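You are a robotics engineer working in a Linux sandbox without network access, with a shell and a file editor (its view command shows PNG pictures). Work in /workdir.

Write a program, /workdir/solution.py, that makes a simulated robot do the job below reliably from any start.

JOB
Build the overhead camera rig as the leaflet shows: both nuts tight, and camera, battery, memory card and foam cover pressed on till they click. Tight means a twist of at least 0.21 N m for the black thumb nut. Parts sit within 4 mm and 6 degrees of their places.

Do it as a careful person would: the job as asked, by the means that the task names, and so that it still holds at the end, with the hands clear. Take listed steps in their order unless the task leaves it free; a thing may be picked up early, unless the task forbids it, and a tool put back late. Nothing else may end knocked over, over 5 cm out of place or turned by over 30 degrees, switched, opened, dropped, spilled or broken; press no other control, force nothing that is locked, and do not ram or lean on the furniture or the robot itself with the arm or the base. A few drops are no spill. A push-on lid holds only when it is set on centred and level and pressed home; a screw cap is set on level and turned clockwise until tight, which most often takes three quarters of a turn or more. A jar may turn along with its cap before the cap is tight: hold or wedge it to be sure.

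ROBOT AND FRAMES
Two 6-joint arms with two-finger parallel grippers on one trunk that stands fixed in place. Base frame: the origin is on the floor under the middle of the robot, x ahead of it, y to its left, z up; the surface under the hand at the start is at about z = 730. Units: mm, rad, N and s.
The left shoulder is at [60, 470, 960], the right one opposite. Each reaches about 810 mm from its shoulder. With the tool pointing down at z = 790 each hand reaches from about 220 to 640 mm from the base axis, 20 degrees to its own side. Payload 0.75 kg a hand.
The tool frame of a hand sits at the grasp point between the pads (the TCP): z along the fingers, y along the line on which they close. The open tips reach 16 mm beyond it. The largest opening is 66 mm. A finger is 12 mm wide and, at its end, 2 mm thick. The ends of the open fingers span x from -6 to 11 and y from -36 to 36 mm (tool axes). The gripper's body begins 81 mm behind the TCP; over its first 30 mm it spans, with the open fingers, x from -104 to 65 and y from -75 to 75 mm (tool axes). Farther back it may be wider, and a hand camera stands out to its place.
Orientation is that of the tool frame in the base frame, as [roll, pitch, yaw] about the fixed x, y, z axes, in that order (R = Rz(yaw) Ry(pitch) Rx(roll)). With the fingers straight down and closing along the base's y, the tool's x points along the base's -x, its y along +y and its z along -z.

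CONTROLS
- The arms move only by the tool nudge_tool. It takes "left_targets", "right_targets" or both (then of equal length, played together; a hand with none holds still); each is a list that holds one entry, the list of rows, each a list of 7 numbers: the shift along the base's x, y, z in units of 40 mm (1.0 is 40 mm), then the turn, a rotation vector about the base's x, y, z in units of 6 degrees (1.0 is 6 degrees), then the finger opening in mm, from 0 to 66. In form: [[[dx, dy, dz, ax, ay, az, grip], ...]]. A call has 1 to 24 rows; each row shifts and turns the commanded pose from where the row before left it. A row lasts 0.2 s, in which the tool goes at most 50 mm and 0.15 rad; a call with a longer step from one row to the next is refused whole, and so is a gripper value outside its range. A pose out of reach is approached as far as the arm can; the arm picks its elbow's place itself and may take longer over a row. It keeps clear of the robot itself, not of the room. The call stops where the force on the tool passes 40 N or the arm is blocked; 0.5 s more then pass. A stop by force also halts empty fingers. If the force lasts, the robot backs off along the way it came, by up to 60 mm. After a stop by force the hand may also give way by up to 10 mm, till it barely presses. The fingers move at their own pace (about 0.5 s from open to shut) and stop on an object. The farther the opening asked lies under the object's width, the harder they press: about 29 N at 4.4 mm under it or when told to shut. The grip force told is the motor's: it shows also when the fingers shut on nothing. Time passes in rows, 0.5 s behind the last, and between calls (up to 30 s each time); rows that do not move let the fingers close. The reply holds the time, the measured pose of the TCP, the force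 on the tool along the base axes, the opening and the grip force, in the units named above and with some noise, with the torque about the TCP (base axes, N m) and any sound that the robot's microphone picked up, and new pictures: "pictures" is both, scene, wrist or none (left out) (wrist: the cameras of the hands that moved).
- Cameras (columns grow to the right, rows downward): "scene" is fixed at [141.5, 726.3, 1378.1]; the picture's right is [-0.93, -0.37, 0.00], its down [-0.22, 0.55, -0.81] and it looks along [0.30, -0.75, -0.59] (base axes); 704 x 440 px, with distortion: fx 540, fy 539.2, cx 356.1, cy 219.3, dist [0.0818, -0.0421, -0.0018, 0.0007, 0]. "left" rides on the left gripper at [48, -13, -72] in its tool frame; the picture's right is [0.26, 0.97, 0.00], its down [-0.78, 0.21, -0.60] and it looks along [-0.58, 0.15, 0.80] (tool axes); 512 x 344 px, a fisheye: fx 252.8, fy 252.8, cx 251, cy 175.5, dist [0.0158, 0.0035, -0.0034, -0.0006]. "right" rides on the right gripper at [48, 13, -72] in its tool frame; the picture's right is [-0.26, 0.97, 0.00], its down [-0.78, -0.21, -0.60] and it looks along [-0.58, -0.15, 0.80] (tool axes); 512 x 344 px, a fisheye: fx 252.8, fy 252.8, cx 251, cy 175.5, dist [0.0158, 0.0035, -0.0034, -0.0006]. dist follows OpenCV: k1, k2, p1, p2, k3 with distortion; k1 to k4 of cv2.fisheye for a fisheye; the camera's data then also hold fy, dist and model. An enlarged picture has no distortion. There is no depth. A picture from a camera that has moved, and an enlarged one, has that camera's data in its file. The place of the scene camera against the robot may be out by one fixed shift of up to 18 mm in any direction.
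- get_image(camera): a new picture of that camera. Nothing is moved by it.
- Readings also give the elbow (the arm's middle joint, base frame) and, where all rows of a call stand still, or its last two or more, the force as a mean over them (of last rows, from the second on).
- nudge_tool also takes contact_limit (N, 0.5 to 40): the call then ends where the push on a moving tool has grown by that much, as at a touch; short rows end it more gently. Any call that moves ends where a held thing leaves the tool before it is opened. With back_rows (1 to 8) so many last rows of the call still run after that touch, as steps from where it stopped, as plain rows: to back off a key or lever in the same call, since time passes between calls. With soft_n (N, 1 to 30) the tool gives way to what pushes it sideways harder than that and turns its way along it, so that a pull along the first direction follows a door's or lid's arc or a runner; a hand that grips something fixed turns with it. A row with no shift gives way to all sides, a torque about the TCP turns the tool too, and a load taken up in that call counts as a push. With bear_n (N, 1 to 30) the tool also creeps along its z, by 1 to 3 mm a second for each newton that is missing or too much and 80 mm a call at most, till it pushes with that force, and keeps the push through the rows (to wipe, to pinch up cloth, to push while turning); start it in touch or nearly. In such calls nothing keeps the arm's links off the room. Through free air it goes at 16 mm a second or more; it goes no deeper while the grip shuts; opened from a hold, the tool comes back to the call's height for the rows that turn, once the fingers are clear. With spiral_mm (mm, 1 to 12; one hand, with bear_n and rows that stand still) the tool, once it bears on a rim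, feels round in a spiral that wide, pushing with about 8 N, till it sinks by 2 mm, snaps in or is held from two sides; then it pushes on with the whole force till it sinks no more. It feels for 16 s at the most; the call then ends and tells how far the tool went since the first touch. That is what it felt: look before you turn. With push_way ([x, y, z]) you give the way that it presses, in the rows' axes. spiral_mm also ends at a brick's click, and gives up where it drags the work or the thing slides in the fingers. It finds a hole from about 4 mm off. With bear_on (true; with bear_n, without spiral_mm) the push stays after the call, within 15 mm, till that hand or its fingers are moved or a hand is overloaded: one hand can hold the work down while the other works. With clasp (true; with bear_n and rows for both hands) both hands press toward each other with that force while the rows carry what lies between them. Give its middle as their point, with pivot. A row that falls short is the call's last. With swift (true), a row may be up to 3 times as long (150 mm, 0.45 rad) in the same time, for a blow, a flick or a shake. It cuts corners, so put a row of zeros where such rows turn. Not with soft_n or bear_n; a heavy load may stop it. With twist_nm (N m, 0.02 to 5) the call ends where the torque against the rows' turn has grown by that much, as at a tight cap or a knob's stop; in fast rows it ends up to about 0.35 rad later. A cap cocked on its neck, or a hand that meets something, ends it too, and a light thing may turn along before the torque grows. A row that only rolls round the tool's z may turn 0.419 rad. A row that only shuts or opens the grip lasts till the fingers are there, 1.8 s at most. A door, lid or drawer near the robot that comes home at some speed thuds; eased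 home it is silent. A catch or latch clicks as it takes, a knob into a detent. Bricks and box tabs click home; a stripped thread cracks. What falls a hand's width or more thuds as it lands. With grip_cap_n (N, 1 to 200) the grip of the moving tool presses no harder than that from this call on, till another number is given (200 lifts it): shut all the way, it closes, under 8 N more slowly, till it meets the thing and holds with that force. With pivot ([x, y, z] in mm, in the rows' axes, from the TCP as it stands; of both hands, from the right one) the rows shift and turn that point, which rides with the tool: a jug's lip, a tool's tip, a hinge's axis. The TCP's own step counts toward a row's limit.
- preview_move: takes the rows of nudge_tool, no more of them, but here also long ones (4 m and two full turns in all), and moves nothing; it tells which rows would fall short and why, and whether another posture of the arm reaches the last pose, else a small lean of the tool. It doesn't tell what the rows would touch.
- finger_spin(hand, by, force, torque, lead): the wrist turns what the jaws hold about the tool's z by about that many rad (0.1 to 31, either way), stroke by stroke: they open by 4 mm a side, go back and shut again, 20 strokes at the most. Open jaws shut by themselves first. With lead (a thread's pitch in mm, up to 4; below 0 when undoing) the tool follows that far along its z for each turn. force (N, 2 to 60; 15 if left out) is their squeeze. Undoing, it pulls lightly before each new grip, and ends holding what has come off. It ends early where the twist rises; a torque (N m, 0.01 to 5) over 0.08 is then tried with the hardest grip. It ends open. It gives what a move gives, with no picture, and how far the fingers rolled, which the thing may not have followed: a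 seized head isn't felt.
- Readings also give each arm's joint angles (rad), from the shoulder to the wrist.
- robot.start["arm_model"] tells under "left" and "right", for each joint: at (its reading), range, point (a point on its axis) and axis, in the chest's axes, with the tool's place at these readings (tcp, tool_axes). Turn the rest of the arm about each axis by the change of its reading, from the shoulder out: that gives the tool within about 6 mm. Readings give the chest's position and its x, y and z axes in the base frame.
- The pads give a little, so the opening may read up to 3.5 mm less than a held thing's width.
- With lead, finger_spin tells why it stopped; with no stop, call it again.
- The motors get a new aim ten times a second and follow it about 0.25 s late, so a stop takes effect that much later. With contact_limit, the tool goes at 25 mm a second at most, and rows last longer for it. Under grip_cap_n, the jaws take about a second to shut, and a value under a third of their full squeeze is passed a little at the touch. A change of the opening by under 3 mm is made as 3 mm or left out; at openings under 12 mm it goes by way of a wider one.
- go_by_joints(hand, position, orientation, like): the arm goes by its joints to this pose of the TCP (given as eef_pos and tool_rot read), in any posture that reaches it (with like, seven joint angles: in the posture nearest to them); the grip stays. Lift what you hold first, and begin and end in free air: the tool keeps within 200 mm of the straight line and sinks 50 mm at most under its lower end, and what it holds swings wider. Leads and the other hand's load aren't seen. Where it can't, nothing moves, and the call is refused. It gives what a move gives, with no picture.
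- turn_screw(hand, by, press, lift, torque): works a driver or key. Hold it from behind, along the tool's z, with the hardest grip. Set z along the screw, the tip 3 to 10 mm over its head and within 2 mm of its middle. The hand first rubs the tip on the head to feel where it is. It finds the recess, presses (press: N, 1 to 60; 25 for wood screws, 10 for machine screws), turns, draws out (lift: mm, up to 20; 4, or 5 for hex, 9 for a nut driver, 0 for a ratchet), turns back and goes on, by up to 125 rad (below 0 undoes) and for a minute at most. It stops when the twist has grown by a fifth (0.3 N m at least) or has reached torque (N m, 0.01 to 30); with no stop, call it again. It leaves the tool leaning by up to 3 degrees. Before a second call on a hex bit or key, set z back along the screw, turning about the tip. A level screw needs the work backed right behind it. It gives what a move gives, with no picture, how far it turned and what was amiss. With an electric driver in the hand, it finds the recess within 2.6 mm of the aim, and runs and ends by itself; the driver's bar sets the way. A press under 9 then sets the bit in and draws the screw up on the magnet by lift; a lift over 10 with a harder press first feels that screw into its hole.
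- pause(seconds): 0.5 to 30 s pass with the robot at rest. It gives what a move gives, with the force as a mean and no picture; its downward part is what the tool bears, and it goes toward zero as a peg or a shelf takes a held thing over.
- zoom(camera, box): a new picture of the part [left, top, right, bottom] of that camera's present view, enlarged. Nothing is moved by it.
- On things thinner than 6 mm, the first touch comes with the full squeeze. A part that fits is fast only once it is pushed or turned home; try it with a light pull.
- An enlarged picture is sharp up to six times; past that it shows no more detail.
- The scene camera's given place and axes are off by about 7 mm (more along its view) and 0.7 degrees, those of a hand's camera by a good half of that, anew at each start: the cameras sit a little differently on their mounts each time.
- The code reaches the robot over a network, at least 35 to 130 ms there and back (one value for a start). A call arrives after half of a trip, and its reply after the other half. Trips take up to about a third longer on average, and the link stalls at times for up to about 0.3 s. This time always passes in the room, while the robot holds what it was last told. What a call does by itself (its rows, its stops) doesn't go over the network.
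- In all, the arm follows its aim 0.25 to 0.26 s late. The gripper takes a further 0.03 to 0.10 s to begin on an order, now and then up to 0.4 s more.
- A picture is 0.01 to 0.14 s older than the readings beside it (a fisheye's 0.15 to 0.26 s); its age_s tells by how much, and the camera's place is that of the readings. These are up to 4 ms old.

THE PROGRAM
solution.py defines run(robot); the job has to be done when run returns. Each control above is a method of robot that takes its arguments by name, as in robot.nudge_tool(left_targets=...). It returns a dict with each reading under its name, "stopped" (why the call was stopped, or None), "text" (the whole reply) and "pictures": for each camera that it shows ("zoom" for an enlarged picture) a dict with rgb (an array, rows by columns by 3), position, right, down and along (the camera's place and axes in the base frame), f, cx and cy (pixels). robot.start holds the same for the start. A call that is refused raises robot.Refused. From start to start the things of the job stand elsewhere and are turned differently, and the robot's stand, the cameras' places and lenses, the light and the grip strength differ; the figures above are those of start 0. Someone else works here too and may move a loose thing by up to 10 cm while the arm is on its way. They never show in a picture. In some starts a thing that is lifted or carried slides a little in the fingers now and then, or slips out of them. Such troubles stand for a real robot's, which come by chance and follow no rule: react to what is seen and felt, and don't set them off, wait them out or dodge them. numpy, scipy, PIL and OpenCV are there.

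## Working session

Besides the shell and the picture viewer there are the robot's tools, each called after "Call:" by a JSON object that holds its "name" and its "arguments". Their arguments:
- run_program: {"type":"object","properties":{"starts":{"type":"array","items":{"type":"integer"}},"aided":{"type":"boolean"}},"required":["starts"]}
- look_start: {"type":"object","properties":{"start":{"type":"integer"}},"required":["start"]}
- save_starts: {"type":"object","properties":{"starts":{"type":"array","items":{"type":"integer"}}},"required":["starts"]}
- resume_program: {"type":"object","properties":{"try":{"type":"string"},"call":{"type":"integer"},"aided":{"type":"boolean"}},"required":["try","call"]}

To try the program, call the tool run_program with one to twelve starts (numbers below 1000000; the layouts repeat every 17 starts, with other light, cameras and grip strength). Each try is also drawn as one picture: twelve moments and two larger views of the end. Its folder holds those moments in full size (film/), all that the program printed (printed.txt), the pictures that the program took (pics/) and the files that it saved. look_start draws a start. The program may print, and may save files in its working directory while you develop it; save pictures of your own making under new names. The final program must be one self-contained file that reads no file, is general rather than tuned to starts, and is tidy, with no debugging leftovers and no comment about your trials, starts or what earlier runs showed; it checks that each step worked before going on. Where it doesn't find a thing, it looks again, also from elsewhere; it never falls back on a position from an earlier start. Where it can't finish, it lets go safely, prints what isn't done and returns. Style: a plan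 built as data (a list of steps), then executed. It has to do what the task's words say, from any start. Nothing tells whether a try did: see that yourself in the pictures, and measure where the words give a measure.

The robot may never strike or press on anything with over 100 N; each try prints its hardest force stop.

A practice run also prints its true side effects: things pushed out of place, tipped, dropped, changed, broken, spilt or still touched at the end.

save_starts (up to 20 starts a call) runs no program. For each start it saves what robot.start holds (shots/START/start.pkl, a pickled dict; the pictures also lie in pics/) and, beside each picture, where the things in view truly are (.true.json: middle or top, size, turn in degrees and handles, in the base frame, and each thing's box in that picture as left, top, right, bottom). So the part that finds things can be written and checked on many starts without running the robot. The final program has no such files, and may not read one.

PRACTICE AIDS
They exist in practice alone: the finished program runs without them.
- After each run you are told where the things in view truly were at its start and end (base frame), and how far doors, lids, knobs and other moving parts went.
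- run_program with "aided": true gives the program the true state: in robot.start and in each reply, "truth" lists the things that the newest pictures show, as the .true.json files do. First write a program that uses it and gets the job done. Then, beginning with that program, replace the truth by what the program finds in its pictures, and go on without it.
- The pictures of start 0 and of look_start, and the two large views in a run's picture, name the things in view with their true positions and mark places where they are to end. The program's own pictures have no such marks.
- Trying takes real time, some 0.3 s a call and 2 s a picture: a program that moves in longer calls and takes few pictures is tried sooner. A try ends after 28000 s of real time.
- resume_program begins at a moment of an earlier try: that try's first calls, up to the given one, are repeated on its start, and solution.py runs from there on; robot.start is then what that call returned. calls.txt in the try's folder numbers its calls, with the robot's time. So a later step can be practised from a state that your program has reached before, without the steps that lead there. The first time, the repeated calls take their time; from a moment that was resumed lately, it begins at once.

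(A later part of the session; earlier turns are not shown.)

```bash
cd /workdir && cat src/a_geom.py src/c_pic.py src/d_parts.py
```

```text
import contextlib
import itertools
from collections import namedtuple

import cv2
import numpy as np
from scipy.spatial import KDTree
from scipy.spatial.transform import Rotation

cv2.setNumThreads(1)


# ---------------------------------------------------------------- poses (4 x 4 matrices, mm)

def pose(p=(0, 0, 0), R=None):
    p = np.asarray(p, float)
    T = np.tile(np.eye(4), p.shape[:-1] + (1, 1))
    T[..., :3, 3] = p
    if R is not None:
        T[..., :3, :3] = R
    return T


def shift(x=0.0, y=0.0, z=0.0):
    return pose(np.stack(np.broadcast_arrays(x, y, z), -1))


def turn(axis, degrees):
    """A turn about the x, y or z axis, or an array of such turns."""
    i = 'xyz'.index(axis)
    j, k = (i + 1) % 3, (i + 2) % 3
    c, s = np.cos(np.radians(degrees)), np.sin(np.radians(degrees))
    T = np.zeros(np.shape(degrees) + (4, 4))
    T[..., i, i] = T[..., 3, 3] = 1
    T[..., j, j], T[..., j, k], T[..., k, j], T[..., k, k] = c, -s, s, c
    return T


def inv(T):
    return np.linalg.inv(T)


def carry(T, points):
    return np.asarray(points, float) @ T[:3, :3].T + T[:3, 3]


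def rotation(vector):
    return cv2.Rodrigues(np.array(vector, float))[0]


def rotvec(R):
    return Rotation.from_matrix(R[:3, :3]).as_rotvec()


def moved(T, d):
    """T shifted by d[:3] and turned about its own origin by the rotation vector d[3:]."""
    return pose(T[:3, 3] + d[:3], rotation(d[3:]) @ T[:3, :3])


def gap(A, B):
    """The six numbers d for which moved(A, d) is B."""
    return np.r_[B[:3, 3] - A[:3, 3], rotvec(B[:3, :3] @ A[:3, :3].T)]


def yaw_of(T):
    return np.degrees(np.arctan2(T[1, 0] - T[0, 1], T[0, 0] + T[1, 1]))


def lean_of(T):
    return np.degrees(np.arccos(np.clip(T[2, 2], -1, 1)))


def upright(T):
    return pose(T[:3, 3]) @ turn('z', yaw_of(T))


def norm(v, axis=None):
    return np.linalg.norm(v, axis=axis)


def unit(v):
    v = np.asarray(v, float)
    return v / (np.linalg.norm(v, axis=-1, keepdims=True) + 1e-12)


SAME = np.eye(4)
DOWN = turn('y', 180)


# ---------------------------------------------------------------- fitting shapes to pictures

FAINT_EDGE, CHANCE_MATCH = 2.0, 0.2
GAMMA = 2.2
DIRECTIONS = 8
# Ranges of hue and saturation (of 256) and of brightness (per cent of the picture's white).
COLOURS = {'blue': ((135, 175), (58, 300), (25, 200)), 'red': ((-14, 12), (90, 300), (12, 200)),
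           'orange': ((5, 20), (180, 300), (20, 200)), 'yellow': ((23, 40), (180, 300), (25, 200)),
           'green': ((62, 122), (70, 300), (10, 200)), 'brown': ((10, 25), (85, 200), (20, 80)),
           'dark': ((-99, 300), (-99, 110), (-99, 60)), 'grey': ((-99, 300), (-99, 85), (-99, 75)),
           'pale': ((-99, 300), (-300, -17), (28, 200))}
NOISE = np.random.default_rng(0).standard_normal((1200, 6))

# A fitted pose, the share of its outline that lies on edges, the points of that outline and how well each does,
# and what the picture alone says of the pose: the information matrix and the gradient of its likelihood.
Fit = namedtuple('Fit', 'T score points matches information pull', defaults=(0.0, (), (), None, None))


def clearness(step):
    return step ** 2 / (step ** 2 + FAINT_EDGE ** 2)


def lengths_at(pixels):
    """How much of an outline's length each of its points stands for."""
    return np.minimum(KDTree(pixels).query(pixels, (2, 3))[0].mean(1), 30)


class Picture:
    """An undistorted picture. Poses here are in the camera's frame: x right, y down, z along."""

    def __init__(self, data):
        self.rgb = np.ascontiguousarray(data['rgb'])
        self.f, self.middle = data['f'], np.array([data['cx'], data['cy']])
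        self.size = np.array(self.rgb.shape[1::-1])
        self.tone = cv2.GaussianBlur(np.sqrt(self.rgb.astype(np.float32) + 12) * 16, (0, 0), 0.8)
        self.light = cv2.GaussianBlur((self.rgb / np.float32(255)) ** GAMMA, (0, 0), 0.7)
        self.screens = np.zeros((0, 3, 3))
        self.maps = None

    def project(self, points):
        return self.f * points[..., :2] / np.maximum(points[..., 2:], 1.0) + self.middle

    def rays(self, pixels):
        xy = (np.asarray(pixels, float) - self.middle) / self.f
        return np.concatenate([xy, np.ones_like(xy[..., :1])], -1)

    def inside(self, pixels, margin=3):
        return ((pixels > margin) & (pixels < self.size - 1 - margin)).all(-1)

    def sample(self, image, pixels):
        flat = pixels.reshape(len(pixels), -1, 2).astype(np.float32)
        values = cv2.remap(image, flat, None, cv2.INTER_LINEAR, borderMode=cv2.BORDER_REPLICATE)
        return values.reshape(pixels.shape[:-1] + image.shape[2:])

    def tint(self, colour, board=None):
        """How well each pixel has the colour, from 0 to 1. Pale is reckoned against the pixels that show the board."""
        hsv = cv2.cvtColor(cv2.GaussianBlur(self.rgb, (0, 0), 1), cv2.COLOR_RGB2HSV_FULL).astype(np.float32)
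        hsv[..., 0] = (hsv[..., 0] + 40) % 256 - 40
        hsv[..., 2] *= 100 / np.percentile(hsv[::4, ::4, 2], 93)
        if colour == 'pale':
            hsv[..., 1] -= np.median(np.r_[hsv[board, 1], 55])
        low, high = np.float32(COLOURS[colour]).T
        return np.clip(0.5 + np.minimum(hsv - low, high - hsv) / np.float32((4, 30, 20)), 0, 1).min(2)

    def stands_out(self, ground):
        """How clearly each pixel of a ground differs from most of that ground, from 0 to 1."""
        return np.clip(norm(self.tone[ground] - np.median(self.tone[ground], 0), 1) / 25 - 1.2, 0, 1)

    def mark_bonus(self, kind, T):
        """What a pose gains if the picture shows the part's red tab, collar or stripes where the part then has them."""
        if kind.tab is not None:
            return 0.2 * self.sample(self.tint('red'), self.project(carry(T, [kind.tab])))[0]
        if kind.collar and unit(T[:3, 3]) @ T[:3, 2] > 0.3:
            rim = self.project((T @ turn('z', np.arange(0, 360, 9)) @ shift(kind.collar))[:, :3, 3])
            offset, clear = self.edges_near(rim, unit(rim - rim.mean(0)), 2)
            return 0.3 * (np.mean(clear * np.exp(-0.5 * (offset / 1.5) ** 2)) - 0.5)
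        if not kind.stripes:
            return 0.0
        line = np.linspace(*min(carry(T, kind.stripes), key=norm), 30)
        red = self.sample(self.tone, self.project(line))[:, 0]
        return 0.2 * np.clip((np.abs(np.diff(red)).sum() - 2 * np.ptp(red) - 50) / 150, 0, 1)

    def cover(self, solids, grow=0):
        """The pixels that convex bodies, given by their corners, cover."""
        mask = np.zeros(self.size[::-1], np.uint8)
        for corners in np.clip(self.project(solids[solids[..., 2].max(1) > 5]), -3e4, 3e4).round().astype(np.int32):
            cv2.fillConvexPoly(mask, cv2.convexHull(corners), 1)
        return cv2.dilate(mask, None, iterations=grow) > 0

    def outline(self, shape, T, most=500, screened=True):
        """Indices of the shape's edge points that show in the picture."""
        eye = inv(T)[:3, 3]
        facing = np.einsum('nij,nj->ni', shape.sides, unit(eye - shape.points))
        front = facing > 0
        edge = (front[:, 0] != front[:, 1]) | (shape.sharp & (facing.min(1) > 0.03))
        points = carry(T, shape.points)
        k = np.flatnonzero(edge & (points[:, 2] > 15) & self.inside(self.project(points)))
        if len(k) > 2 * most:
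            k = k[np.linspace(0, len(k) - 1, 2 * most).astype(int)]
        k = k[~hidden(points[k], carry(T, shape.triangles))]
        if screened and len(self.screens):
            k = k[~hidden(points[k], self.screens, 1.5)]
        return k[np.linspace(0, len(k) - 1, min(most, len(k))).astype(int)]

    def shows(self, shape, T):
        """Whether enough of the shape's outline is in the picture and not behind the screens."""
        k = self.outline(shape, T, 100, screened=False)
        return len(k) >= 25 and hidden(carry(T, shape.points[k]), self.screens, 1.5).mean() < 0.75

    def linearise(self, shape, T, k):
        """Pixels and normals of edge points, and how far they move across their edge as T moves."""
        P, along = carry(T, shape.points[k]), shape.tangent[k] @ T[:3, :3].T
        plane = np.cross(P, along)
        plane /= norm(plane[:, :2], 1)[:, None] + 1e-9
        pull = plane * (self.f / P[:, 2:])
        return self.project(P), plane[:, :2], np.c_[pull, np.cross(P - T[:3, 3], pull)]

    def profiles(self, pixels, normals, reach):
        """Across each edge, at whole pixels from -reach to reach: where an edge lies, and how clear it is."""
        steps = np.arange(-reach - 2, reach + 3)[None, :, None, None]
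        aside = np.array([-2.0, 0, 2])[None, None, :, None]
        n = normals[:, None, None]
        light = self.sample(self.light, pixels[:, None, None] + steps * n + aside * n[..., ::-1] * (1, -1)).mean(2)
        tone = np.sqrt(255 * light ** (1 / GAMMA) + 12) * 16
        g = norm(light[:, 2:] - light[:, :-2], 2)
        left, mid, right = g[:, :-2], g[:, 1:-1], g[:, 2:]
        offset = np.arange(-reach, reach + 1) + np.clip(
            (right - left) / (2 * np.maximum(2 * mid - left - right, 1e-9)), -0.5, 0.5)
        step = norm(tone[:, 3:-1] - tone[:, 1:-3], 2) / 2
        return offset, step * ((mid >= left) & (mid >= right))

    def edges_near(self, pixels, normals, reach):
        """For each point the offset of the likeliest edge within reach, and how clear it is (0 to 1)."""
        offset, step = self.profiles(pixels, normals, int(np.ceil(reach)))
        clear = clearness(step)
        best = np.argmax(clear * step ** 0.25 * np.exp(-(offset / reach) ** 2), 1)
        rows = np.arange(len(step))
        return offset[rows, best], clear[rows, best]

    def edge_maps(self):
        """At half size, for each direction: how near each pixel is to an edge of that direction."""
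        if self.maps is None:
            small = cv2.resize(self.tone, None, fx=0.5, fy=0.5, interpolation=cv2.INTER_AREA)
            gx, gy = (cv2.Sobel(small, -1, *order, scale=1 / 8) for order in ((1, 0), (0, 1)))
            xx, xy, yy = (cv2.transform(p, np.ones((1, 3))) for p in (gx * gx, gx * gy, gy * gy))
            total = xx + yy
            self.maps = []
            for a in np.arange(DIRECTIONS) * np.pi / DIRECTIONS:
                step = (round(np.sin(a)), round(np.cos(a)))
                ridge = (total >= np.roll(total, step, (0, 1))) & (total >= np.roll(total, (-step[0], -step[1]), (0, 1)))
                match = ((xx - yy) * np.float32(np.cos(2 * a)) + xy * np.float32(2 * np.sin(2 * a))) / (total + 2 * FAINT_EDGE ** 2)
                self.maps.append(cv2.GaussianBlur(cv2.dilate(np.maximum(match, 0) ** 2 * ridge, None), (0, 0), 0.8))
        return self.maps

    def slide(self, shape, T, reach, count=3):
        """The best few rough fits that T gives when its outline slides over the picture."""
        k = self.outline(shape, T, 130)
        if len(k) < 12:
            return []
        pixels, normals, _ = self.linearise(shape, T, k)
        way = np.round(np.arctan2(normals[:, 1], normals[:, 0]) / np.pi * DIRECTIONS).astype(int) % DIRECTIONS
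        r, maps, lengths = int(reach / 2) + 1, self.edge_maps(), lengths_at(pixels)
        height, width = maps[0].shape
        total = np.zeros((2 * r + 1, 2 * r + 1), np.float32)
        for (u, v), i, share in zip(np.round(pixels / 2 - 0.25).astype(int), way, lengths / lengths.sum()):
            top, left = max(v - r, 0), max(u - r, 0)
            patch = maps[i][top:min(v + r + 1, height), left:min(u + r + 1, width)]
            total[top - v + r:top - v + r + patch.shape[0], left - u + r:left - u + r + patch.shape[1]] += share * patch
        total -= 0.06 * (np.hypot(*np.mgrid[-r:r + 1, -r:r + 1]) / r) ** 2
        peaks = np.argwhere(total >= cv2.dilate(total, np.ones((5, 5), np.uint8)))
        points, fits = carry(T, shape.points[k]), []
        for v, u in peaks[np.argsort(-total[peaks[:, 0], peaks[:, 1]])[:count]]:
            move = shift(*np.array([u - r, v - r]) * 2 * points[:, 2].mean() / self.f)
            fits.append(Fit(move @ T, total[v, u], carry(move, points), np.full(len(k), total[v, u])))
        return fits

    def settle(self, shape, T, prior, spread, reach):
        """Improve T by random trials and then by least squares; spread is the covariance of the prior pose."""
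        weight = np.linalg.inv(spread)
        k = self.outline(shape, T, 350)
        if len(k) < 12:
            return Fit(T)
        slack = max(1.0, shape.rough * self.f / carry(T, shape.points[k])[:, 2].mean() / 0.9)
        if reach > 3:
            pixels, normals, J = self.linearise(shape, T, k[::2])
            clear = clearness(self.profiles(pixels, normals, int(reach))[1])
            place = np.arange(-int(reach), int(reach) + 1)
            fine = np.arange(-2 * int(reach) - 6, 2 * int(reach) + 7) / 2
            start, mean = gap(prior, T), np.zeros(6)
            cover = np.linalg.inv(weight + J.T @ J / len(J) / (reach / 3.5) ** 2)
            for blur in np.maximum((1.8, 1.4, 1.1, 0.9), 0.9 * slack):
                table = (clear[:, None, :] * np.exp(-0.5 * ((fine[:, None] - place) / blur) ** 2)).max(2)
                trials = mean + NOISE @ np.linalg.cholesky(cover).T
                trials[0] = mean
                index = np.clip(np.rint(2 * (trials @ J.T) - 2 * fine[0]), 0, len(fine) - 1).astype(np.intp)
                off = trials + start
                score = table.ravel()[index + np.arange(len(J)) * len(fine)].mean(1) - 0.004 * ((off @ weight) * off).sum(1)
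                best = trials[np.argsort(-score)[:40]]
                mean, cover = best[:10].mean(0), 0.25 * cover + np.cov(best.T)
            T = moved(T, mean)
            k = self.outline(shape, T, 450)
            if len(k) < 12:
                return Fit(T)
        for near, tight in slack * np.array([(3, 1.5), (2.5, 1.0), (2, 0.7), (2, 0.6), (2, 0.5)]):
            pixels, normals, J = self.linearise(shape, T, k)
            offset, clear = self.edges_near(pixels, normals, near)
            start, d = gap(prior, T), np.zeros(6)
            for _ in range(3):
                w = clear / (1 + ((offset - J @ d) / tight) ** 2) ** 2 * min(1.0, 120 / len(k)) / slack ** 2
                information = J.T @ (w[:, None] * J)
                d = np.linalg.solve(information + weight, J.T @ (w * offset) - weight @ start)
            T = moved(T, d)
        match = clear * np.exp(-0.5 * ((offset - J @ d) / 0.9 / slack) ** 2)
        return Fit(T, match.mean(), carry(T, shape.points[k]), match, information, J.T @ (w * (offset - J @ d)))

    def fit(self, shape, prior, spread):
        """The pose of the shape near prior that fits the picture best."""
        k = self.outline(shape, prior, 60)
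        if len(k) < 8:
            return Fit(prior)
        J = self.linearise(shape, prior, k)[2]
        reach = float(np.clip(3 * np.sqrt(np.percentile(((J @ spread) * J).sum(1), 80)), 4, 150))
        starts = [fit.T for fit in self.slide(shape, prior, reach)] if reach > 7 else [prior]
        fits = [self.settle(shape, T, prior, spread, min(reach, 10)) for T in starts]
        weight = np.linalg.inv(spread)
        fit = max(fits, key=lambda fit: fit.score - 0.004 * gap(prior, fit.T) @ weight @ gap(prior, fit.T), default=Fit(prior))
        return self.polish(shape, fit, prior, spread) if reach > 12 else fit

    def evidence(self, fit):
        """What speaks for a fit: the length of outline on edges beyond what chance would give, weighed by its score."""
        return lengths_at(self.project(fit.points)) @ (fit.matches - CHANCE_MATCH) * fit.score

    def polish(self, shape, fit, prior, spread):
        """Settle a fit again for as long as that makes it clearly better."""
        while True:
            again = self.settle(shape, fit.T, prior, spread, 8)
            if again.score < fit.score + 0.02:
                return fit
            fit = again


def spread_of(T, mm, degrees, about=None):
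    """Covariance of a pose T that may be off by so much along and about its own axes."""
    R = T[:3, :3]
    A = np.zeros((6, 6))
    A[:3, :3], A[3:, 3:] = R * mm, R * np.radians(degrees)
    if about is not None:
        A[:3, 3:] = np.cross(A[3:, 3:].T, T[:3, 3] - about).T
    return A @ A.T


# ---------------------------------------------------------------- the kit
# Each part has its origin in the middle of its underside and stands as it does in the finished rig.

TILTS = np.arange(-180, 180, 7.5)
TOWARD_TIP = np.array([0.23, 0, 1])
# Where the fingers meet a part, the heading along which they close (or from end to end), its width there,
# how poor a grip that is, how far the TCP stays behind that point, and the angles from which the hand may come.
Grip = namedtuple('Grip', 'point across width cost behind tilts', defaults=(0.0, 0.0, TILTS))
ENDS = None
# The cost of a grip that only serves to get a tumbled part off the board.
MAKESHIFT = 4.0


class Kind:
    """A part's outline, the blocks that bound it, its colour, how it may be gripped, how many turns about its upright
    axis leave it alike, the turns by which it may have tumbled, other poses in which it looks much the same,
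    where it has a red tab, lines that run across its stripes, the radius of a collar on its underside, the flat tops
    that other things may fall on, its weight in N, the height of the props that it lies on, and how far it gives in a grip."""

    def __init__(self, shape, blocks, colour, grips=(), turns=1, tumbles=(), twins=(), tab=None, stripes=(), collar=0,
                 tops=(), weight=0.2, props=0, give=0):
        self.shape, self.blocks, self.colour, self.tops = shape, np.array(blocks), colour, tops
        self.twins, self.tab, self.stripes, self.collar, self.weight, self.give = twins, tab, stripes, collar, weight, give
        self.size = shape.high - shape.low
        self.rests = [shift(*-carry(T, shape.centre)[:2], props * (k == 0) - carry(T, shape.corners)[:, 2].min()) @ T
                      for k, T in enumerate((SAME, *tumbles))]
        self.alike = turn('z', np.arange(turns) * 360 / turns)
        self.round = turns > 4
        self.rock = np.minimum(60 / np.roll(np.maximum(self.size, np.roll(self.size, 1)), 1), 1.5)
        sizes = [np.abs(rest[:3, :3] @ self.size) for rest in self.rests]
        self.steady = [rest for rest, size in zip(self.rests, sizes) if size[2] < 2.6 * size[:2].min()]
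        self.stands = self.steady[0] is self.rests[0]
        grasps = [(shift(*grip.point) @ (turn('x', 90) if grip.across is ENDS else turn('z', grip.across - 90)) @ turn('z', flip)
                   @ turn('y', -tilt) @ DOWN @ shift(*-grip.behind * TOWARD_TIP), grip.width, grip.cost)
                  for grip in grips for flip in ((0, 180) if turns == 1 or grip.across is ENDS else (0,)) for tilt in grip.tilts]
        self.grasps, self.widths, self.costs = (np.array([g[i] for g in grasps]) for i in range(3))

    def headings(self, rest, step):
        """A rest turned about the vertical in steps of about so many degrees, as far as the turns differ."""
        period = 360 / len(self.alike) if abs(rest[2, 2]) > 0.9 else 360
        return turn('z', np.linspace(0, period, int(np.ceil(period / step)), endpoint=False)) @ rest

    def standoff(self, grasps, width):
        """For each grasp, how far back the fingertips are clear of the part even if the hand is off to one side."""
        tips = np.array([span(-5, 10, -width / 2, width / 2, 0, 16)])
        near = [clearance(spread_blocks(grasps @ shift(z=-back), tips), self.blocks) < 6 for back in (36, 46, 56)]
        return 36 + 10 * np.sum(near, 0)


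def mark(sx, sy, z, x=0.0, y=0.0):
    """The outline of a flat rectangle on a level face."""
    return stack((sx, sy, z + 0.02), (sx - 0.02, sy - 0.02, z + 0.02), x=x, y=y)


def ring(r, z, y=0.0, n=32):
    """The outline of a flat circle on a level face."""
    return lathe((r, z + 0.02), (r - 0.01, z + 0.02), y=y, n=n)


def makeshift(across, width, *points, behind=11):
    return [Grip(point, across, width, MAKESHIFT, behind, TILTS[::2]) for point in points]


def by_edges(across, width, *points):
    """Grips with the very fingertips on the edges of a thin part that lies flat."""
    return [Grip(point, across, width, MAKESHIFT + abs(lean) / 10, 15.3 + abs(lean) / 10, np.arange(-180, 180, 90) + lean)
            for point in points for lean in (0, 7.5, -7.5, 15, -15, 25, -25)]


SIDES = (1, -1)
ON_FACE, ON_BACK, ON_SIDE, ON_FLANK, ON_HEAD = turn('y', 90), turn('y', -90), turn('x', 90), turn('x', -90), turn('x', 180)
POST_Y, POST_LENGTH, PLATE = 150, 190, 10

BOARD = Kind(Shape(box(380, 780, -12, 0), spacing=5),
             [block(380, 780, -12, 0), block(8, 100, 0, 14, -95)] + [block(56, 16, 0, 14, -95, s * 124) for s in SIDES], 'cream')

FOOT = Kind(
    Shape(box(122.7, 343.2, 0, 10),
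          *[stack((36, 36, 10), (36, 36, 55), (21, 21, 55), (21, 21, 10), y=s * POST_Y) for s in SIDES],
          lathe((45.75, 10.01), (42.75, 10.01), n=48), mark(30, 3, 10), mark(3, 30, 10), spacing=1.5),
    [block(124, 344, 0, 10)] + [block(36, 36, 10, 55, y=s * POST_Y) for s in SIDES], 'dark',
    [Grip((0, POST_Y, 42), across, 36) for across in (0, 90, 180, 270)], turns=2, tops=[(124, 344, PLATE)])

POST = Kind(
    Shape(stack((0, 0, 0), (16, 16, 0), (20, 20, 3), (20, 20, 187), (16, 16, 190), (0, 0, 190)),
          lathe((3.8, 190), (3.8, 205), (1.05, 214), (0, 214), n=16)),
    [block(20, 20, 0, 190), block(8, 8, 190, 214)], 'pale',
    [Grip((0, 0, z), 90, 20, abs(z - 120) / 100) for z in (60, 90, 120, 145, 170)] + [Grip((0, 0, 110), 90, 20, 1.5, 9)]
    + makeshift(90, 20, *[(0, 0, z) for z in (30, 60, 90, 140, 170)]),
    turns=4, tumbles=[ON_SIDE], twins=[shift(z=POST_LENGTH) @ ON_HEAD], weight=1.3)

SLEEVE = Kind(
    Shape(stack((30, 30, 0), (30, 30, 36), (21.4, 21.4, 36), (21.4, 21.4, 0), (30, 30, 0))),
    [block(30, 30, 0, 36)], 'red',
    [Grip((0, 0, z), 90, 30, cost) for z, cost in ((20, 0), (25, 0.2))] + [Grip((0, 0, 20), 90, 30, 1.5, 5)]
    + makeshift(90, 30, (0, 0, 18), behind=17) + makeshift(ENDS, 36, (13, 0, 18), behind=4),
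    turns=4, tumbles=[ON_SIDE])

PANEL = Kind(
    Shape(stack((30, 30, 0), (30, 30, 50), (21.35, 21.35, 50), (21.35, 21.35, 0), (30, 30, 0)),
          box(22.85, 58, 0, 50, x=26.4), *[box(8.9, 3.75, 0, 50, x=42.3, y=s * 27.1) for s in SIDES],
          *[box(4.05, 4, 3, 50, x=44.7, y=s * 23.25) for s in SIDES], box(8.9, 50.5, 0, 3, x=42.3), rough=0.3),
    [block(30, 30, 0, 50), block(23, 58, 0, 50, x=26.4)] + [block(9, 7.5, 0, 50, x=42.3, y=s * 25.2) for s in SIDES], 'dark',
    [Grip((26, 0, z), 90, 58, 0.6) for z in (30, 38)] + [Grip((-3, 0, z), 90, 30, 0.3) for z in (30, 38)]
    + makeshift(ENDS, 50, (26, 0, 25), (26, 15, 25), (26, -15, 25)) + makeshift(90, 58, (26, 0, 25)) + makeshift(90, 30, (-3, 0, 25)),
    tumbles=[ON_FACE, ON_BACK, ON_SIDE, ON_FLANK, ON_HEAD], weight=1.1)

DIFFUSER = Kind(
    Shape(stack((0, 0, 0), (1.2, 40, 0), (4, 48, 4), (4, 48, 60), (1.2, 40, 64), (0, 0, 64))),
    [block(4, 48, 0, 64)], 'pale',
    [Grip((0, y, z), 0, 4, abs(y) / 30) for y in (-14, 0, 14) for z in (30, 45, 58)]
    + by_edges(90, 48, (0, 0, 14), (0, 0, 32), (0, 0, 50)),
    turns=2, tumbles=[ON_FACE, ON_SIDE])

MIC_Y = -95
BRIDGE = Kind(
    Shape(box(71.8, 79.1, 0, 7.9), ring(23.6, 7.9), *[box(35.75, 128.4, 0, 7.9, y=s * 103.8) for s in SIDES],
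          *[box(53.7, 4, 7.9, 11.5, x=7.65, y=s * 31.5) for s in SIDES], box(5, 59, 7.9, 11.5, x=32),
          lathe((13.5, 7.9), (13.5, 26), (10.4, 26), (10.4, 7.9), y=MIC_Y),
          *[ring(4.95, 7.9, s * POST_Y, 16) for s in SIDES]),
    [span(-36, -24, -39.5, 39.5, 0, 8), span(24, 36, -39.5, 39.5, 0, 11), block(20, 20, 8, 26, y=MIC_Y)]
    + [block(*size, y=s * y) for size, y in (((36, 129, 0, 8), 103.5), ((48, 17, 0, 8), 31), ((48, 4, 8, 11), 31.5)) for s in SIDES],
    'blue', [Grip((-29.3, -2, 4), 0, 13.5, cost, behind) for behind, cost in ((4, 0), (8, 0.3), (11, 0.8), (14, 3))],
    tumbles=[SAME], tops=[(72, 79, 10), (36, 336, 8)], weight=3.2, props=14)

NUT = Kind(
    Shape(lathe((4.3, 0), (8.2, 0), (8.2, 4.9), (13.3, 4.9), (14.7, 5.6), (14.7, 15), (13.55, 16), (4.3, 16), (4.3, 0)), rough=0.4),
    [block(15, 15, 0, 5), block(27, 27, 5, 16)], 'dark',
    [Grip((0, 0, 10.5), 90, 29, cost, behind) for behind, cost in ((2, 0), (5, 0.1), (8, 0.3), (10.5, 0.8))]
    + [Grip((0, 0, 7.5), 90, 29, 2, 11)],
    turns=24, tumbles=[ON_HEAD, ON_SIDE], twins=[shift(z=16) @ ON_HEAD], collar=8.2)

LENS = Kind(
    Shape(box(55.1, 55.1, 46.4, 54.2), lathe((0, 0), (18.2, 0), (20.1, 3.7), (20.1, 46.4)), box(12, 15.5, 46.3, 54.2, x=-33.6),
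          lathe((16.85, 54.2), (16.85, 59.7), (15.15, 62), (0, 62)), ring(11.95, 62), rough=0.35),
    [block(37, 37, 0, 46), block(56, 56, 46, 54), block(31, 31, 54, 62), block(12, 16, 46, 54, x=-34)], 'dark',
    [Grip((0, 0, 50.3), 90, 55, cost, behind) for behind, cost in ((12, 0), (15, 0.3))]
    + [Grip((0, s * 17, 50.3), 0, 55, 1.2, 13) for s in SIDES]
    + [Grip((0, 0, 24), across, 40, 1) for across in range(0, 180, 30)],
    tumbles=[ON_FACE, ON_SIDE, ON_FLANK, ON_HEAD], twins=turn('z', (90, 180, 270)), tab=(-34.5, 0, 51), weight=2.2)

CARD_Y, BATTERY_Y = 36, -28.2
CAMERA = Kind(
    Shape(box(55.7, 96, 0, 42), mark(31.8, 5.5, 42, y=CARD_Y), mark(37.85, 19.75, 42, y=BATTERY_Y),
          mark(44.4, 40.3, 42, y=7.2), lathe((17.99, -0.02), (18, -0.02))),
    [block(56, 96, 0, 42)], 'grey',
    [Grip((0, y, z), 0, 56, abs(y) / 30 + (z - 22) / 30, 10) for y in (-16, 0, 16) for z in (22, 30)]
    + makeshift(ENDS, 42, (8, 0, 21), (-8, 0, 21)) + makeshift(0, 56, (0, 30, 21), (0, -30, 21)),
    tumbles=[ON_FACE, ON_BACK, ON_HEAD], twins=[turn('z', 180), *shift(z=42) @ ON_HEAD @ turn('z', (0, 180))], weight=2.5)

CARD = Kind(
    Shape(box(29.9, 3.8, 0, 38)), [block(30, 4, 0, 38)], 'yellow',
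    [Grip((0, 0, z), 90, 4, cost) for z, cost in ((30, 0), (34, 0.2), (38, 0.5))]
    + by_edges(0, 30, (0, 0, 10), (0, 0, 28)) + by_edges(ENDS, 38, (0, 0, 19)),
    turns=2, tumbles=[ON_SIDE, ON_FACE], twins=[shift(z=38) @ ON_HEAD], stripes=[[(-11, 0, 4), (11, 0, 4)]])

BATTERY = Kind(
    Shape(box(35.9, 17.9, 0, 42)), [block(36, 18, 0, 42)], 'green',
    [Grip((0, 0, z), 90, 18, cost) for z, cost in ((32, 0), (37, 0.2), (41, 0.5))]
    + [Grip((0, 0, 30), across, width, 2, 10) for across, width in ((0, 36), (90, 18))] + makeshift(ENDS, 42, (0, 0, 21)),
    turns=2, tumbles=[ON_FACE, ON_SIDE], twins=[shift(z=42) @ ON_HEAD], stripes=[[(-13, s * 9, 6), (13, s * 9, 6)] for s in SIDES])

MIC = Kind(
    Shape(lathe((0, 0), (7, 0), (9, 3), (9, 72.5), (7, 76), (0, 76))), [block(17, 17, 0, 76)], 'pale',
    [Grip((0, 0, z), 90, 18) for z in (48, 60)] + [Grip((0, 0, 48), 90, 18, 1.5, 10)] + makeshift(90, 18, (0, 0, 12), (0, 0, 66)),
    turns=24, tumbles=[ON_SIDE], twins=[shift(z=76) @ ON_HEAD], stripes=[[(0, 0, 55), (0, 0, 70)]])

FOAM = Kind(
    Shape(lathe((0, 28), (11, 28), (11, 0), (15, 0), (16.5, 3.1), (16.5, 28), (13, 35.1), (10.5, 36.4), (0, 37)), rough=0.4),
    [block(30, 30, 0, 36)], 'orange',
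    [Grip((0, 0, z), 90, 33, cost) for z, cost in ((18, 0), (21, 0.4))] + [Grip((0, 0, 18), 90, 33, 1.5, 4)],
    turns=24, tumbles=[ON_SIDE, ON_HEAD], twins=[shift(z=36) @ ON_HEAD], give=5)

POST_RACK, DIFFUSER_RACK, TRAY = (
    Kind(Shape(box(sx, sy, 0, top)), [block(sx, sy, 0, top)], 'brown', turns=turns, tops=[(sx, sy, top)])
    for sx, sy, top, turns in ((60, 132, 28, 2), (66, 84, 24.5, 2), (56, 144, 18, 1)))

# The kit's racks, where they usually stand on the board, and what they hold.
RACKS = [('post rack', POST_RACK, shift(125, 290), [('post', POST, shift(0, s * 40, 5)) for s in SIDES]),
         ('diffuser rack', DIFFUSER_RACK, shift(-100, 325),
          [('diffuser', DIFFUSER, shift(0, s * 25, 4) @ turn('z', 90)) for s in SIDES]),
         ('tray', TRAY, shift(125, -290), [('microphone', MIC, shift(0, 50, 4)), ('memory card', CARD, shift(0, 0, 6)),
                                           ('battery', BATTERY, shift(0, -50, 8))])]
LOOSE = [('bridge', BRIDGE), ('foot', FOOT), ('camera', CAMERA), ('light panel', PANEL), ('light panel', PANEL),
         ('lens', LENS), ('sleeve', SLEEVE), ('sleeve', SLEEVE), ('foam cover', FOAM), ('nut', NUT), ('nut', NUT)]
```

```bash
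cd /workdir && cat src/e_belief.py src/g_cell.py src/h_look.py src/y_steps.py src/z_run.py
```

```text
# ---------------------------------------------------------------- what is believed: one Kalman filter

class Belief:
    """The joint covariance of all frames; each frame keeps its own estimate."""

    def __init__(self):
        self.frames, self.P = [], np.zeros((0, 0))

    def add(self, frame, size):
        self.frames.append(frame)
        self.P = np.pad(self.P, (0, size))
        return slice(len(self.P) - size, len(self.P))

    def forget(self, slot):
        self.P[slot], self.P[:, slot] = 0, 0

    def jacobian(self, frame, point):
        """How a point that rides on the frame shifts and turns with each estimated number."""
        J = np.zeros((6, len(self.P)))
        while frame is not None:
            J[:, frame.slot] = frame.effect(point)
            frame = frame.parent
        return J

    def relative(self, thing, viewer, point=None):
        """The same for the thing as seen from the viewer, in the viewer's axes."""
        point = thing.T[:3, 3] if point is None else point
        J = self.jacobian(thing, point) - self.jacobian(viewer, point)
        return (viewer.T[:3, :3].T @ J.reshape(2, 3, -1)).reshape(6, -1)

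    def spread(self, thing, viewer, point=None):
        H = self.relative(thing, viewer, point)
        return H @ self.P @ H.T + np.diag([1e-4] * 3 + [1e-8] * 3)

    def update(self, thing, viewer, seen, information, pull, blur):
        """Take in that the thing's pose was seen so; blur is the covariance of what the fit cannot know."""
        H = self.relative(thing, viewer)
        surprise = gap(inv(viewer.T) @ thing.T, seen)
        PH = self.P @ H.T
        gain = PH @ np.linalg.inv(np.eye(6) + information @ (H @ PH + blur))
        step = gain @ (information @ surprise + pull)
        self.P -= gain @ information @ PH.T
        self.P = (self.P + self.P.T) / 2
        for frame in self.frames:
            frame.correct(step[frame.slot])


class Frame:
    """A frame whose pose in its parent is estimated."""

    def __init__(self, belief, parent=None, local=SAME):
        self.belief, self.parent, self.local = belief, parent, local
        self.slot = belief.add(self, 6)

    @property
    def T(self):
        return self.local if self.parent is None else self.parent.T @ self.local

    def effect(self, point):
        T = self.T
        J = np.zeros((6, 6))
        J[:3, :3] = J[3:, 3:] = T[:3, :3]
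        J[:3, 3:] = np.cross(T[:3, :3].T, point - T[:3, 3]).T
        return J

    def correct(self, step):
        self.local = self.local @ moved(SAME, step)

    def doubt(self, mm, degrees, axes=None, about=None):
        """The frame may have moved by so much along and about the given axes (its own if left out)."""
        T = self.T
        axes = T if axes is None else axes
        own = pose(R=T[:3, :3].T @ axes[:3, :3])
        about = None if about is None else carry(inv(T), about)
        self.belief.P[self.slot, self.slot] += spread_of(own, np.array(mm), np.array(degrees), about)

    def put(self, parent, T, mm, degrees, axes=None, about=None):
        """The frame now rides on the parent and lies at T, give or take so much."""
        self.parent, self.local = parent, T if parent is None else inv(parent.T) @ T
        self.belief.forget(self.slot)
        self.doubt(mm, degrees, axes, about)

    def rides_on(self, frame):
        return self is frame or (isinstance(self.parent, Frame) and self.parent.rides_on(frame)) or self.parent is frame


class Thing(Frame):
    """A part or a rack. known tells whether it has been found, built whether it is in its place in the rig,
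    and lift how far it has to rise to come free."""

    lift = 40.0

    def __init__(self, belief, name, kind):
        super().__init__(belief)
        self.name, self.kind, self.shape = name, kind, kind.shape
        self.known = self.built = False
        self.sightings = 0

    def put(self, parent, *place, **where):
        super().put(parent, *place, **where)
        if not isinstance(parent, Hand):
            self.shape = self.kind.shape

    def doubt(self, *how, **where):
        super().doubt(*how, **where)
        if self.kind.round:
            self.belief.forget(self.slot.stop - 1)

    @property
    def support(self):
        """The rack or the foot that the thing stands in, or else the thing itself."""
        return self.parent.support if isinstance(self.parent, Thing) and self.parent.kind is not BOARD else self

    @property
    def blocks(self):
        return carry(self.T, self.kind.blocks)

    @property
    def centre(self):
        return carry(self.T, self.kind.shape.centre)


# ---------------------------------------------------------------- moving

class Trouble(Exception):
    """Something did not go as planned; the step is to be tried again from a fresh look."""


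class Stopped(Trouble):
    """The robot cut a move short."""


class Lost(Exception):
    """The job cannot go on."""


class Robot:
    """The two arms and the things on the table, and the calls that move the arms."""

    def __init__(self, robot):
        self.robot, self.belief = robot, Belief()
        self.hands = [Hand(self.belief, side, robot.start) for side in ('left', 'right')]
        self.left, self.right = self.hands
        self.things, self.clicked, self.setbacks = [], False, 0

    def other(self, hand):
        return self.right if hand is self.left else self.left

    def take(self, reply):
        for hand in self.hands:
            hand.read(reply)
        self.clicked |= 'snap' in reply['text'] or 'click' in reply['text']
        return reply

    def play(self, aims, hold=0, **limits):
        """Command the poses of each hand, one a row, and then keep still for some rows."""
        count = max(map(len, aims.values()))
        tracks = {hand: [hand.aim, *poses] for hand, poses in aims.items()}
        tracks = {hand: track + track[-1:] * (count + 1 - len(track)) for hand, track in tracks.items()}
        rows = []
        for k in range(count):
            steps = np.array([gap(track[k], track[k + 1]) for track in tracks.values()])
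            pieces = int(max(norm(steps[:, :3], 1).max() / 49, norm(steps[:, 3:], 1).max() / 0.148)) + 1
            rows += [steps / pieces] * pieces
        rows = np.array(rows + [np.zeros((len(aims), 6))] * hold)
        rows = np.round(rows / np.r_[[40] * 3, [np.radians(6)] * 3], 7)
        for first in range(0, len(rows), 24):
            reply = self.take(self.robot.nudge_tool(**limits, **{
                hand.side + '_targets': [[[*map(float, row), float(hand.grip)] for row in rows[first:first + 24, i]]]
                for i, hand in enumerate(aims)}))
            if reply['stopped']:
                for hand in aims:
                    hand.adrift = True
                    self.go(hand, hand.q)
                raise Stopped(reply['stopped'])
        for hand, track in tracks.items():
            hand.aim = track[-1]

    def drive(self, hand, qs):
        """A long move through free air along joint readings: by rows, but by the joints where a posture is singular."""
        awkward = [singular(a) or singular(b) for a, b in zip([hand.q, *qs], qs)]
        for by_joints, indices in itertools.groupby(range(len(qs)), awkward.__getitem__):
            stretch = [qs[k] for k in indices]
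            for part in np.array_split(stretch, (len(stretch) + 4) // 5 if by_joints else 1):
                if not (by_joints and self.go(hand, part[-1])):
                    if hand.adrift:
                        self.go(hand, hand.q)
                    self.play({hand: hand.commands(part, hand.q)}, 1)
                if norm(gap(hand.T, hand.frames(part[-1])[-1])[:3]) > 35 or np.abs(hand.q - part[-1]).max() > 0.3:
                    hand.adrift = True
                    raise Trouble('the %s arm did not get where it was sent' % hand.side)
        hand.learn(qs[max(len(qs) - 4, 0)])

    def go(self, hand, q):
        """Give the arm an absolute command to go by its joints to q, so that its commanded pose is known; False if refused."""
        hand.way = np.zeros(6)
        aim, like = hand.command(q), np.insert(q * hand.senses, 2, 0)
        try:
            self.take(self.robot.go_by_joints(hand=hand.side, position=aim[:3, 3].tolist(), like=like.tolist(),
                                              orientation=Rotation.from_matrix(aim[:3, :3]).as_euler('xyz').tolist()))
        except self.robot.Refused:
            hand.aim = hand.command(hand.q) if hand.adrift else hand.aim
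            return False
        hand.aim, hand.adrift = aim, False
        return True

    def glide(self, goals, pace=15.0, free=True):
        """Short straight moves to true tool poses."""
        before = {hand: hand.q for hand in goals}
        self.play({hand: hand.commands(hand.line(goal, pace), hand.q) for hand, goal in goals.items()})
        for hand in goals if free else ():
            hand.learn(before[hand])

    def lead(self, hand, start, goals, pace=8.0, push=None, **limits):
        """Command straight moves on from the posture start, whatever holds the hand back; gives the posture aimed at."""
        qs = []
        for goal in goals:
            qs += hand.line(goal, pace, qs[-1] if qs else start)
        self.play({hand: hand.commands(qs, start, push)}, **limits)
        return qs[-1]

    def set_grip(self, hand, opening, rows=2):
        hand.grip = float(np.clip(opening, 0, WIDEST))
        self.play({hand: []}, rows)


# ---------------------------------------------------------------- looking

GOOD_FIT, TWIN_MARGIN = 0.45, 0.06
TABLE_Z, BOARD_Z = 730.0, 742.0


def is_low(blocks):
    return blocks[..., 2].max(-1) < BOARD_Z + 33


class Watcher(Robot):
    """Takes pictures with the hands' cameras and fits the things' shapes to them."""

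    def add(self, name, kind):
        self.things.append(Thing(self.belief, name, kind))
        return self.things[-1]

    def snap(self, hand, points=None, margin=12):
        """An enlarged picture that holds the given points of the base frame; without points, the widest one."""
        low, high = np.zeros(2), hand.view_size
        if points is not None:
            pixels = np.clip(hand.pixels(carry(inv(hand.camera.T), points)), low, high)
            low, high = pixels.min(0) - margin, pixels.max(0) + margin
        size = int(np.clip((high - low).max(), 70, hand.view_size[1] - 4))
        left, top = np.clip((low + high - size) / 2, 1, hand.view_size - size - 1).astype(int).tolist()
        view = self.robot.zoom(camera=hand.side, box=[left, top, left + size, top + size])['pictures']['zoom']
        hand.read_view(view)
        return Picture(view)

    def screen(self, picture, hand, sought, grounds=()):
        """Tell the picture what may hide the things sought; of the grounds that they may lie on, only the tall parts do."""
        blocks = [t.blocks[~(is_low(t.blocks) & (t in grounds))]
                  for t in self.things if t.known and t not in sought and t.kind is not BOARD]
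        blocks += [carry(h.T, finger_blocks(h.opening, 1.2)) for h in self.hands] + [self.other(hand).blocks[8:]]
        blocks = carry(inv(hand.camera.T), np.concatenate(blocks))
        picture.screens = blocks[:, BLOCK_FACES].reshape(-1, 3, 3)
        return blocks

    def accept(self, hand, thing, fit):
        """Take a fit into the belief, the less sharply the farther the belief may still have to move."""
        middle = fit.points.mean(0)
        size = 2.5 * np.sqrt(fit.points.var(0).sum())
        surprise = gap(inv(hand.camera.T) @ thing.T, fit.T)
        J = self.belief.jacobian(hand.camera, thing.centre) if isinstance(thing, Thing) else np.zeros((6, len(self.belief.P)))
        mm, rad = np.sqrt(np.diag(J @ self.belief.P @ J.T).reshape(2, 3).sum(1))
        ray = np.r_[unit(middle), 0, 0, 0] * norm(middle) * 0.3 / size
        blur = np.outer(ray, ray) + spread_of(pose(fit.T[:3, 3]), 0.12 + 0.02 * norm(surprise[:3]) + 1.5 * mm * rad,
                                              np.degrees(0.2 / size + 0.03 * norm(surprise[3:]) + 1.5 * rad ** 2), middle)
        self.belief.update(thing, hand.camera, fit.T, fit.information, fit.pull, blur)

    def match(self, hand, picture, thing, mm=0.4):
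        """Fit the thing near where it is believed to be, give or take so many mm more; None if too little of it would show."""
        self.screen(picture, hand, [thing])
        prior = inv(hand.camera.T) @ thing.T
        if not picture.shows(thing.shape, prior) or (thing is hand.holds and hand.blind):
            return None
        spread = self.belief.spread(thing, hand.camera)
        spread += spread_of(prior, mm, 0.3, carry(prior, thing.shape.centre))
        fit = picture.fit(thing.shape, prior, 2 * spread)
        off = gap(prior, fit.T)
        return Fit(prior) if len(fit.points) < 20 or off @ np.linalg.solve(spread, off) > 45 else fit

    def sight(self, hand, picture, thing, enough=GOOD_FIT):
        """True if the thing is seen near where it is believed to be, False if it is missing, None if it would not show."""
        fit = self.match(hand, picture, thing)
        if fit is not None and fit.score > enough:
            self.accept(hand, thing, fit)
        return fit and bool(fit.score > enough)

    def tell_apart(self, hand, picture, thing):
        """Believe a loose thing to lie in a look-alike pose if that fits the picture clearly better."""
        believed, worth = thing.local, []
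        for twin in (SAME, *thing.kind.twins) if len(thing.kind.twins) else ():
            thing.local = believed @ twin
            fit = self.match(hand, picture, thing, 2.5)
            score = fit.score + picture.mark_bonus(thing.kind, fit.T) if fit else 0
            worth.append((score + TWIN_MARGIN * (twin is SAME), thing.local))
        thing.local = max(worth, key=lambda entry: entry[0], default=(0, believed))[1]
        if thing.local[:3, :3].ravel() @ believed[:3, :3].ravel() < 2:
            thing.put(None, thing.local, 3, 2)

    def look(self, hand, things, points=None, also=()):
        """Take a picture of the things, or of the given points, and sight each of them in it."""
        if points is None:
            points = np.concatenate([thing.blocks.reshape(-1, 3) for thing in things])
        picture = self.snap(hand, points)
        for thing in also:
            self.sight(hand, picture, thing)
        return [self.sight(hand, picture, thing) for thing in things]

    def check_mount(self, hand):
        """Find how the camera sits on the gripper from a picture of the fingers."""
        shape = finger_shape(hand.opening)
        picture = self.snap(hand, carry(hand.T, shape.corners), 25)
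        fit = picture.fit(shape, inv(hand.camera.local), 2 * self.belief.spread(hand, hand.camera))
        if fit.score > GOOD_FIT:
            self.accept(hand, hand, fit)
        return fit.score > GOOD_FIT


# ---------------------------------------------------------------- the plan

# A part, what it goes on and where it sits there, how far it slides in, how far off the axis it still finds its way,
# how it is made fast, how far above its seat it may stop sliding, and how far above its seat it is let go.
Step = namedtuple('Step', 'name kind bases place depth leeway finish catch short', defaults=('rest', 4.0, 0.0))

BOTH = (('left', 1), ('right', -1))
PLAN = [
    *[Step(side + ' post', POST, ['foot'], shift(0, s * POST_Y, 10), 45, 2) for side, s in BOTH],
    *[Step(side + ' sleeve', SLEEVE, [side + ' post'], shift(z=45), 169, 3, short=4) for side, s in BOTH],
    *[Step(side + ' light panel', PANEL, [side + ' post'], shift(z=81) @ turn('z', -90 * s), 133, 3, short=4) for side, s in BOTH],
    *[Step(side + ' diffuser', DIFFUSER, [side + ' light panel'], shift(40.3, 0, 3), 47, 1.6, short=12) for side, s in BOTH],
    Step('bridge', BRIDGE, ['left post', 'right post'], SAME, 24, 3),
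    *[step for side, s in BOTH for step in (
        Step(side + ' nut', NUT, [side + ' post'], shift(z=POST_LENGTH + 8 + THREAD), 16 - THREAD, 2),
        Step('tightening of the %s nut' % side, NUT, [side + ' post'], shift(z=POST_LENGTH + 8), 16, 2, 'screw'))],
    Step('lens', LENS, ['bridge'], shift(z=-38), 50, 2, short=7),
    Step('camera', CAMERA, ['lens'], shift(z=55), 8, 1.6, 'click', 5.5),
    Step('memory card', CARD, ['camera'], shift(0, CARD_Y, 26), 16, 1, 'click', 11),
    Step('battery', BATTERY, ['camera'], shift(0, BATTERY_Y, 21), 21, 1, 'click', 17),
    Step('microphone', MIC, ['bridge'], shift(0, MIC_Y, 8), 18, 2),
    Step('foam cover', FOAM, ['microphone'], shift(z=50.5), 25.5, 2, 'click', 18),
]


ATTEMPTS = 12


def carry_out(rig, action, *arguments):
    """Do one step, and after a trouble try it again from a fresh look."""
    for attempt in range(ATTEMPTS):
        try:
            rig.recover(attempt)
            return action(*arguments)
        except (Trouble, rig.robot.Refused) as trouble:
            print('trouble:', trouble)
    raise Lost('the trouble does not end')


def run(robot):
    rig = Fitter(robot)
    try:
        carry_out(rig, rig.survey)
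        carry_out(rig, rig.draw_foot)
        for step in PLAN:
            carry_out(rig, rig.tighten if step.finish == 'screw' else rig.mount, step)
        print('The rig is built.')
    except Lost as reason:
        print('Stopped: %s. Not done: %s.' % (reason, ', '.join(step.name for step in PLAN if step.name not in rig.built)))
    with contextlib.suppress(Lost):
        carry_out(rig, rig.withdraw)
```

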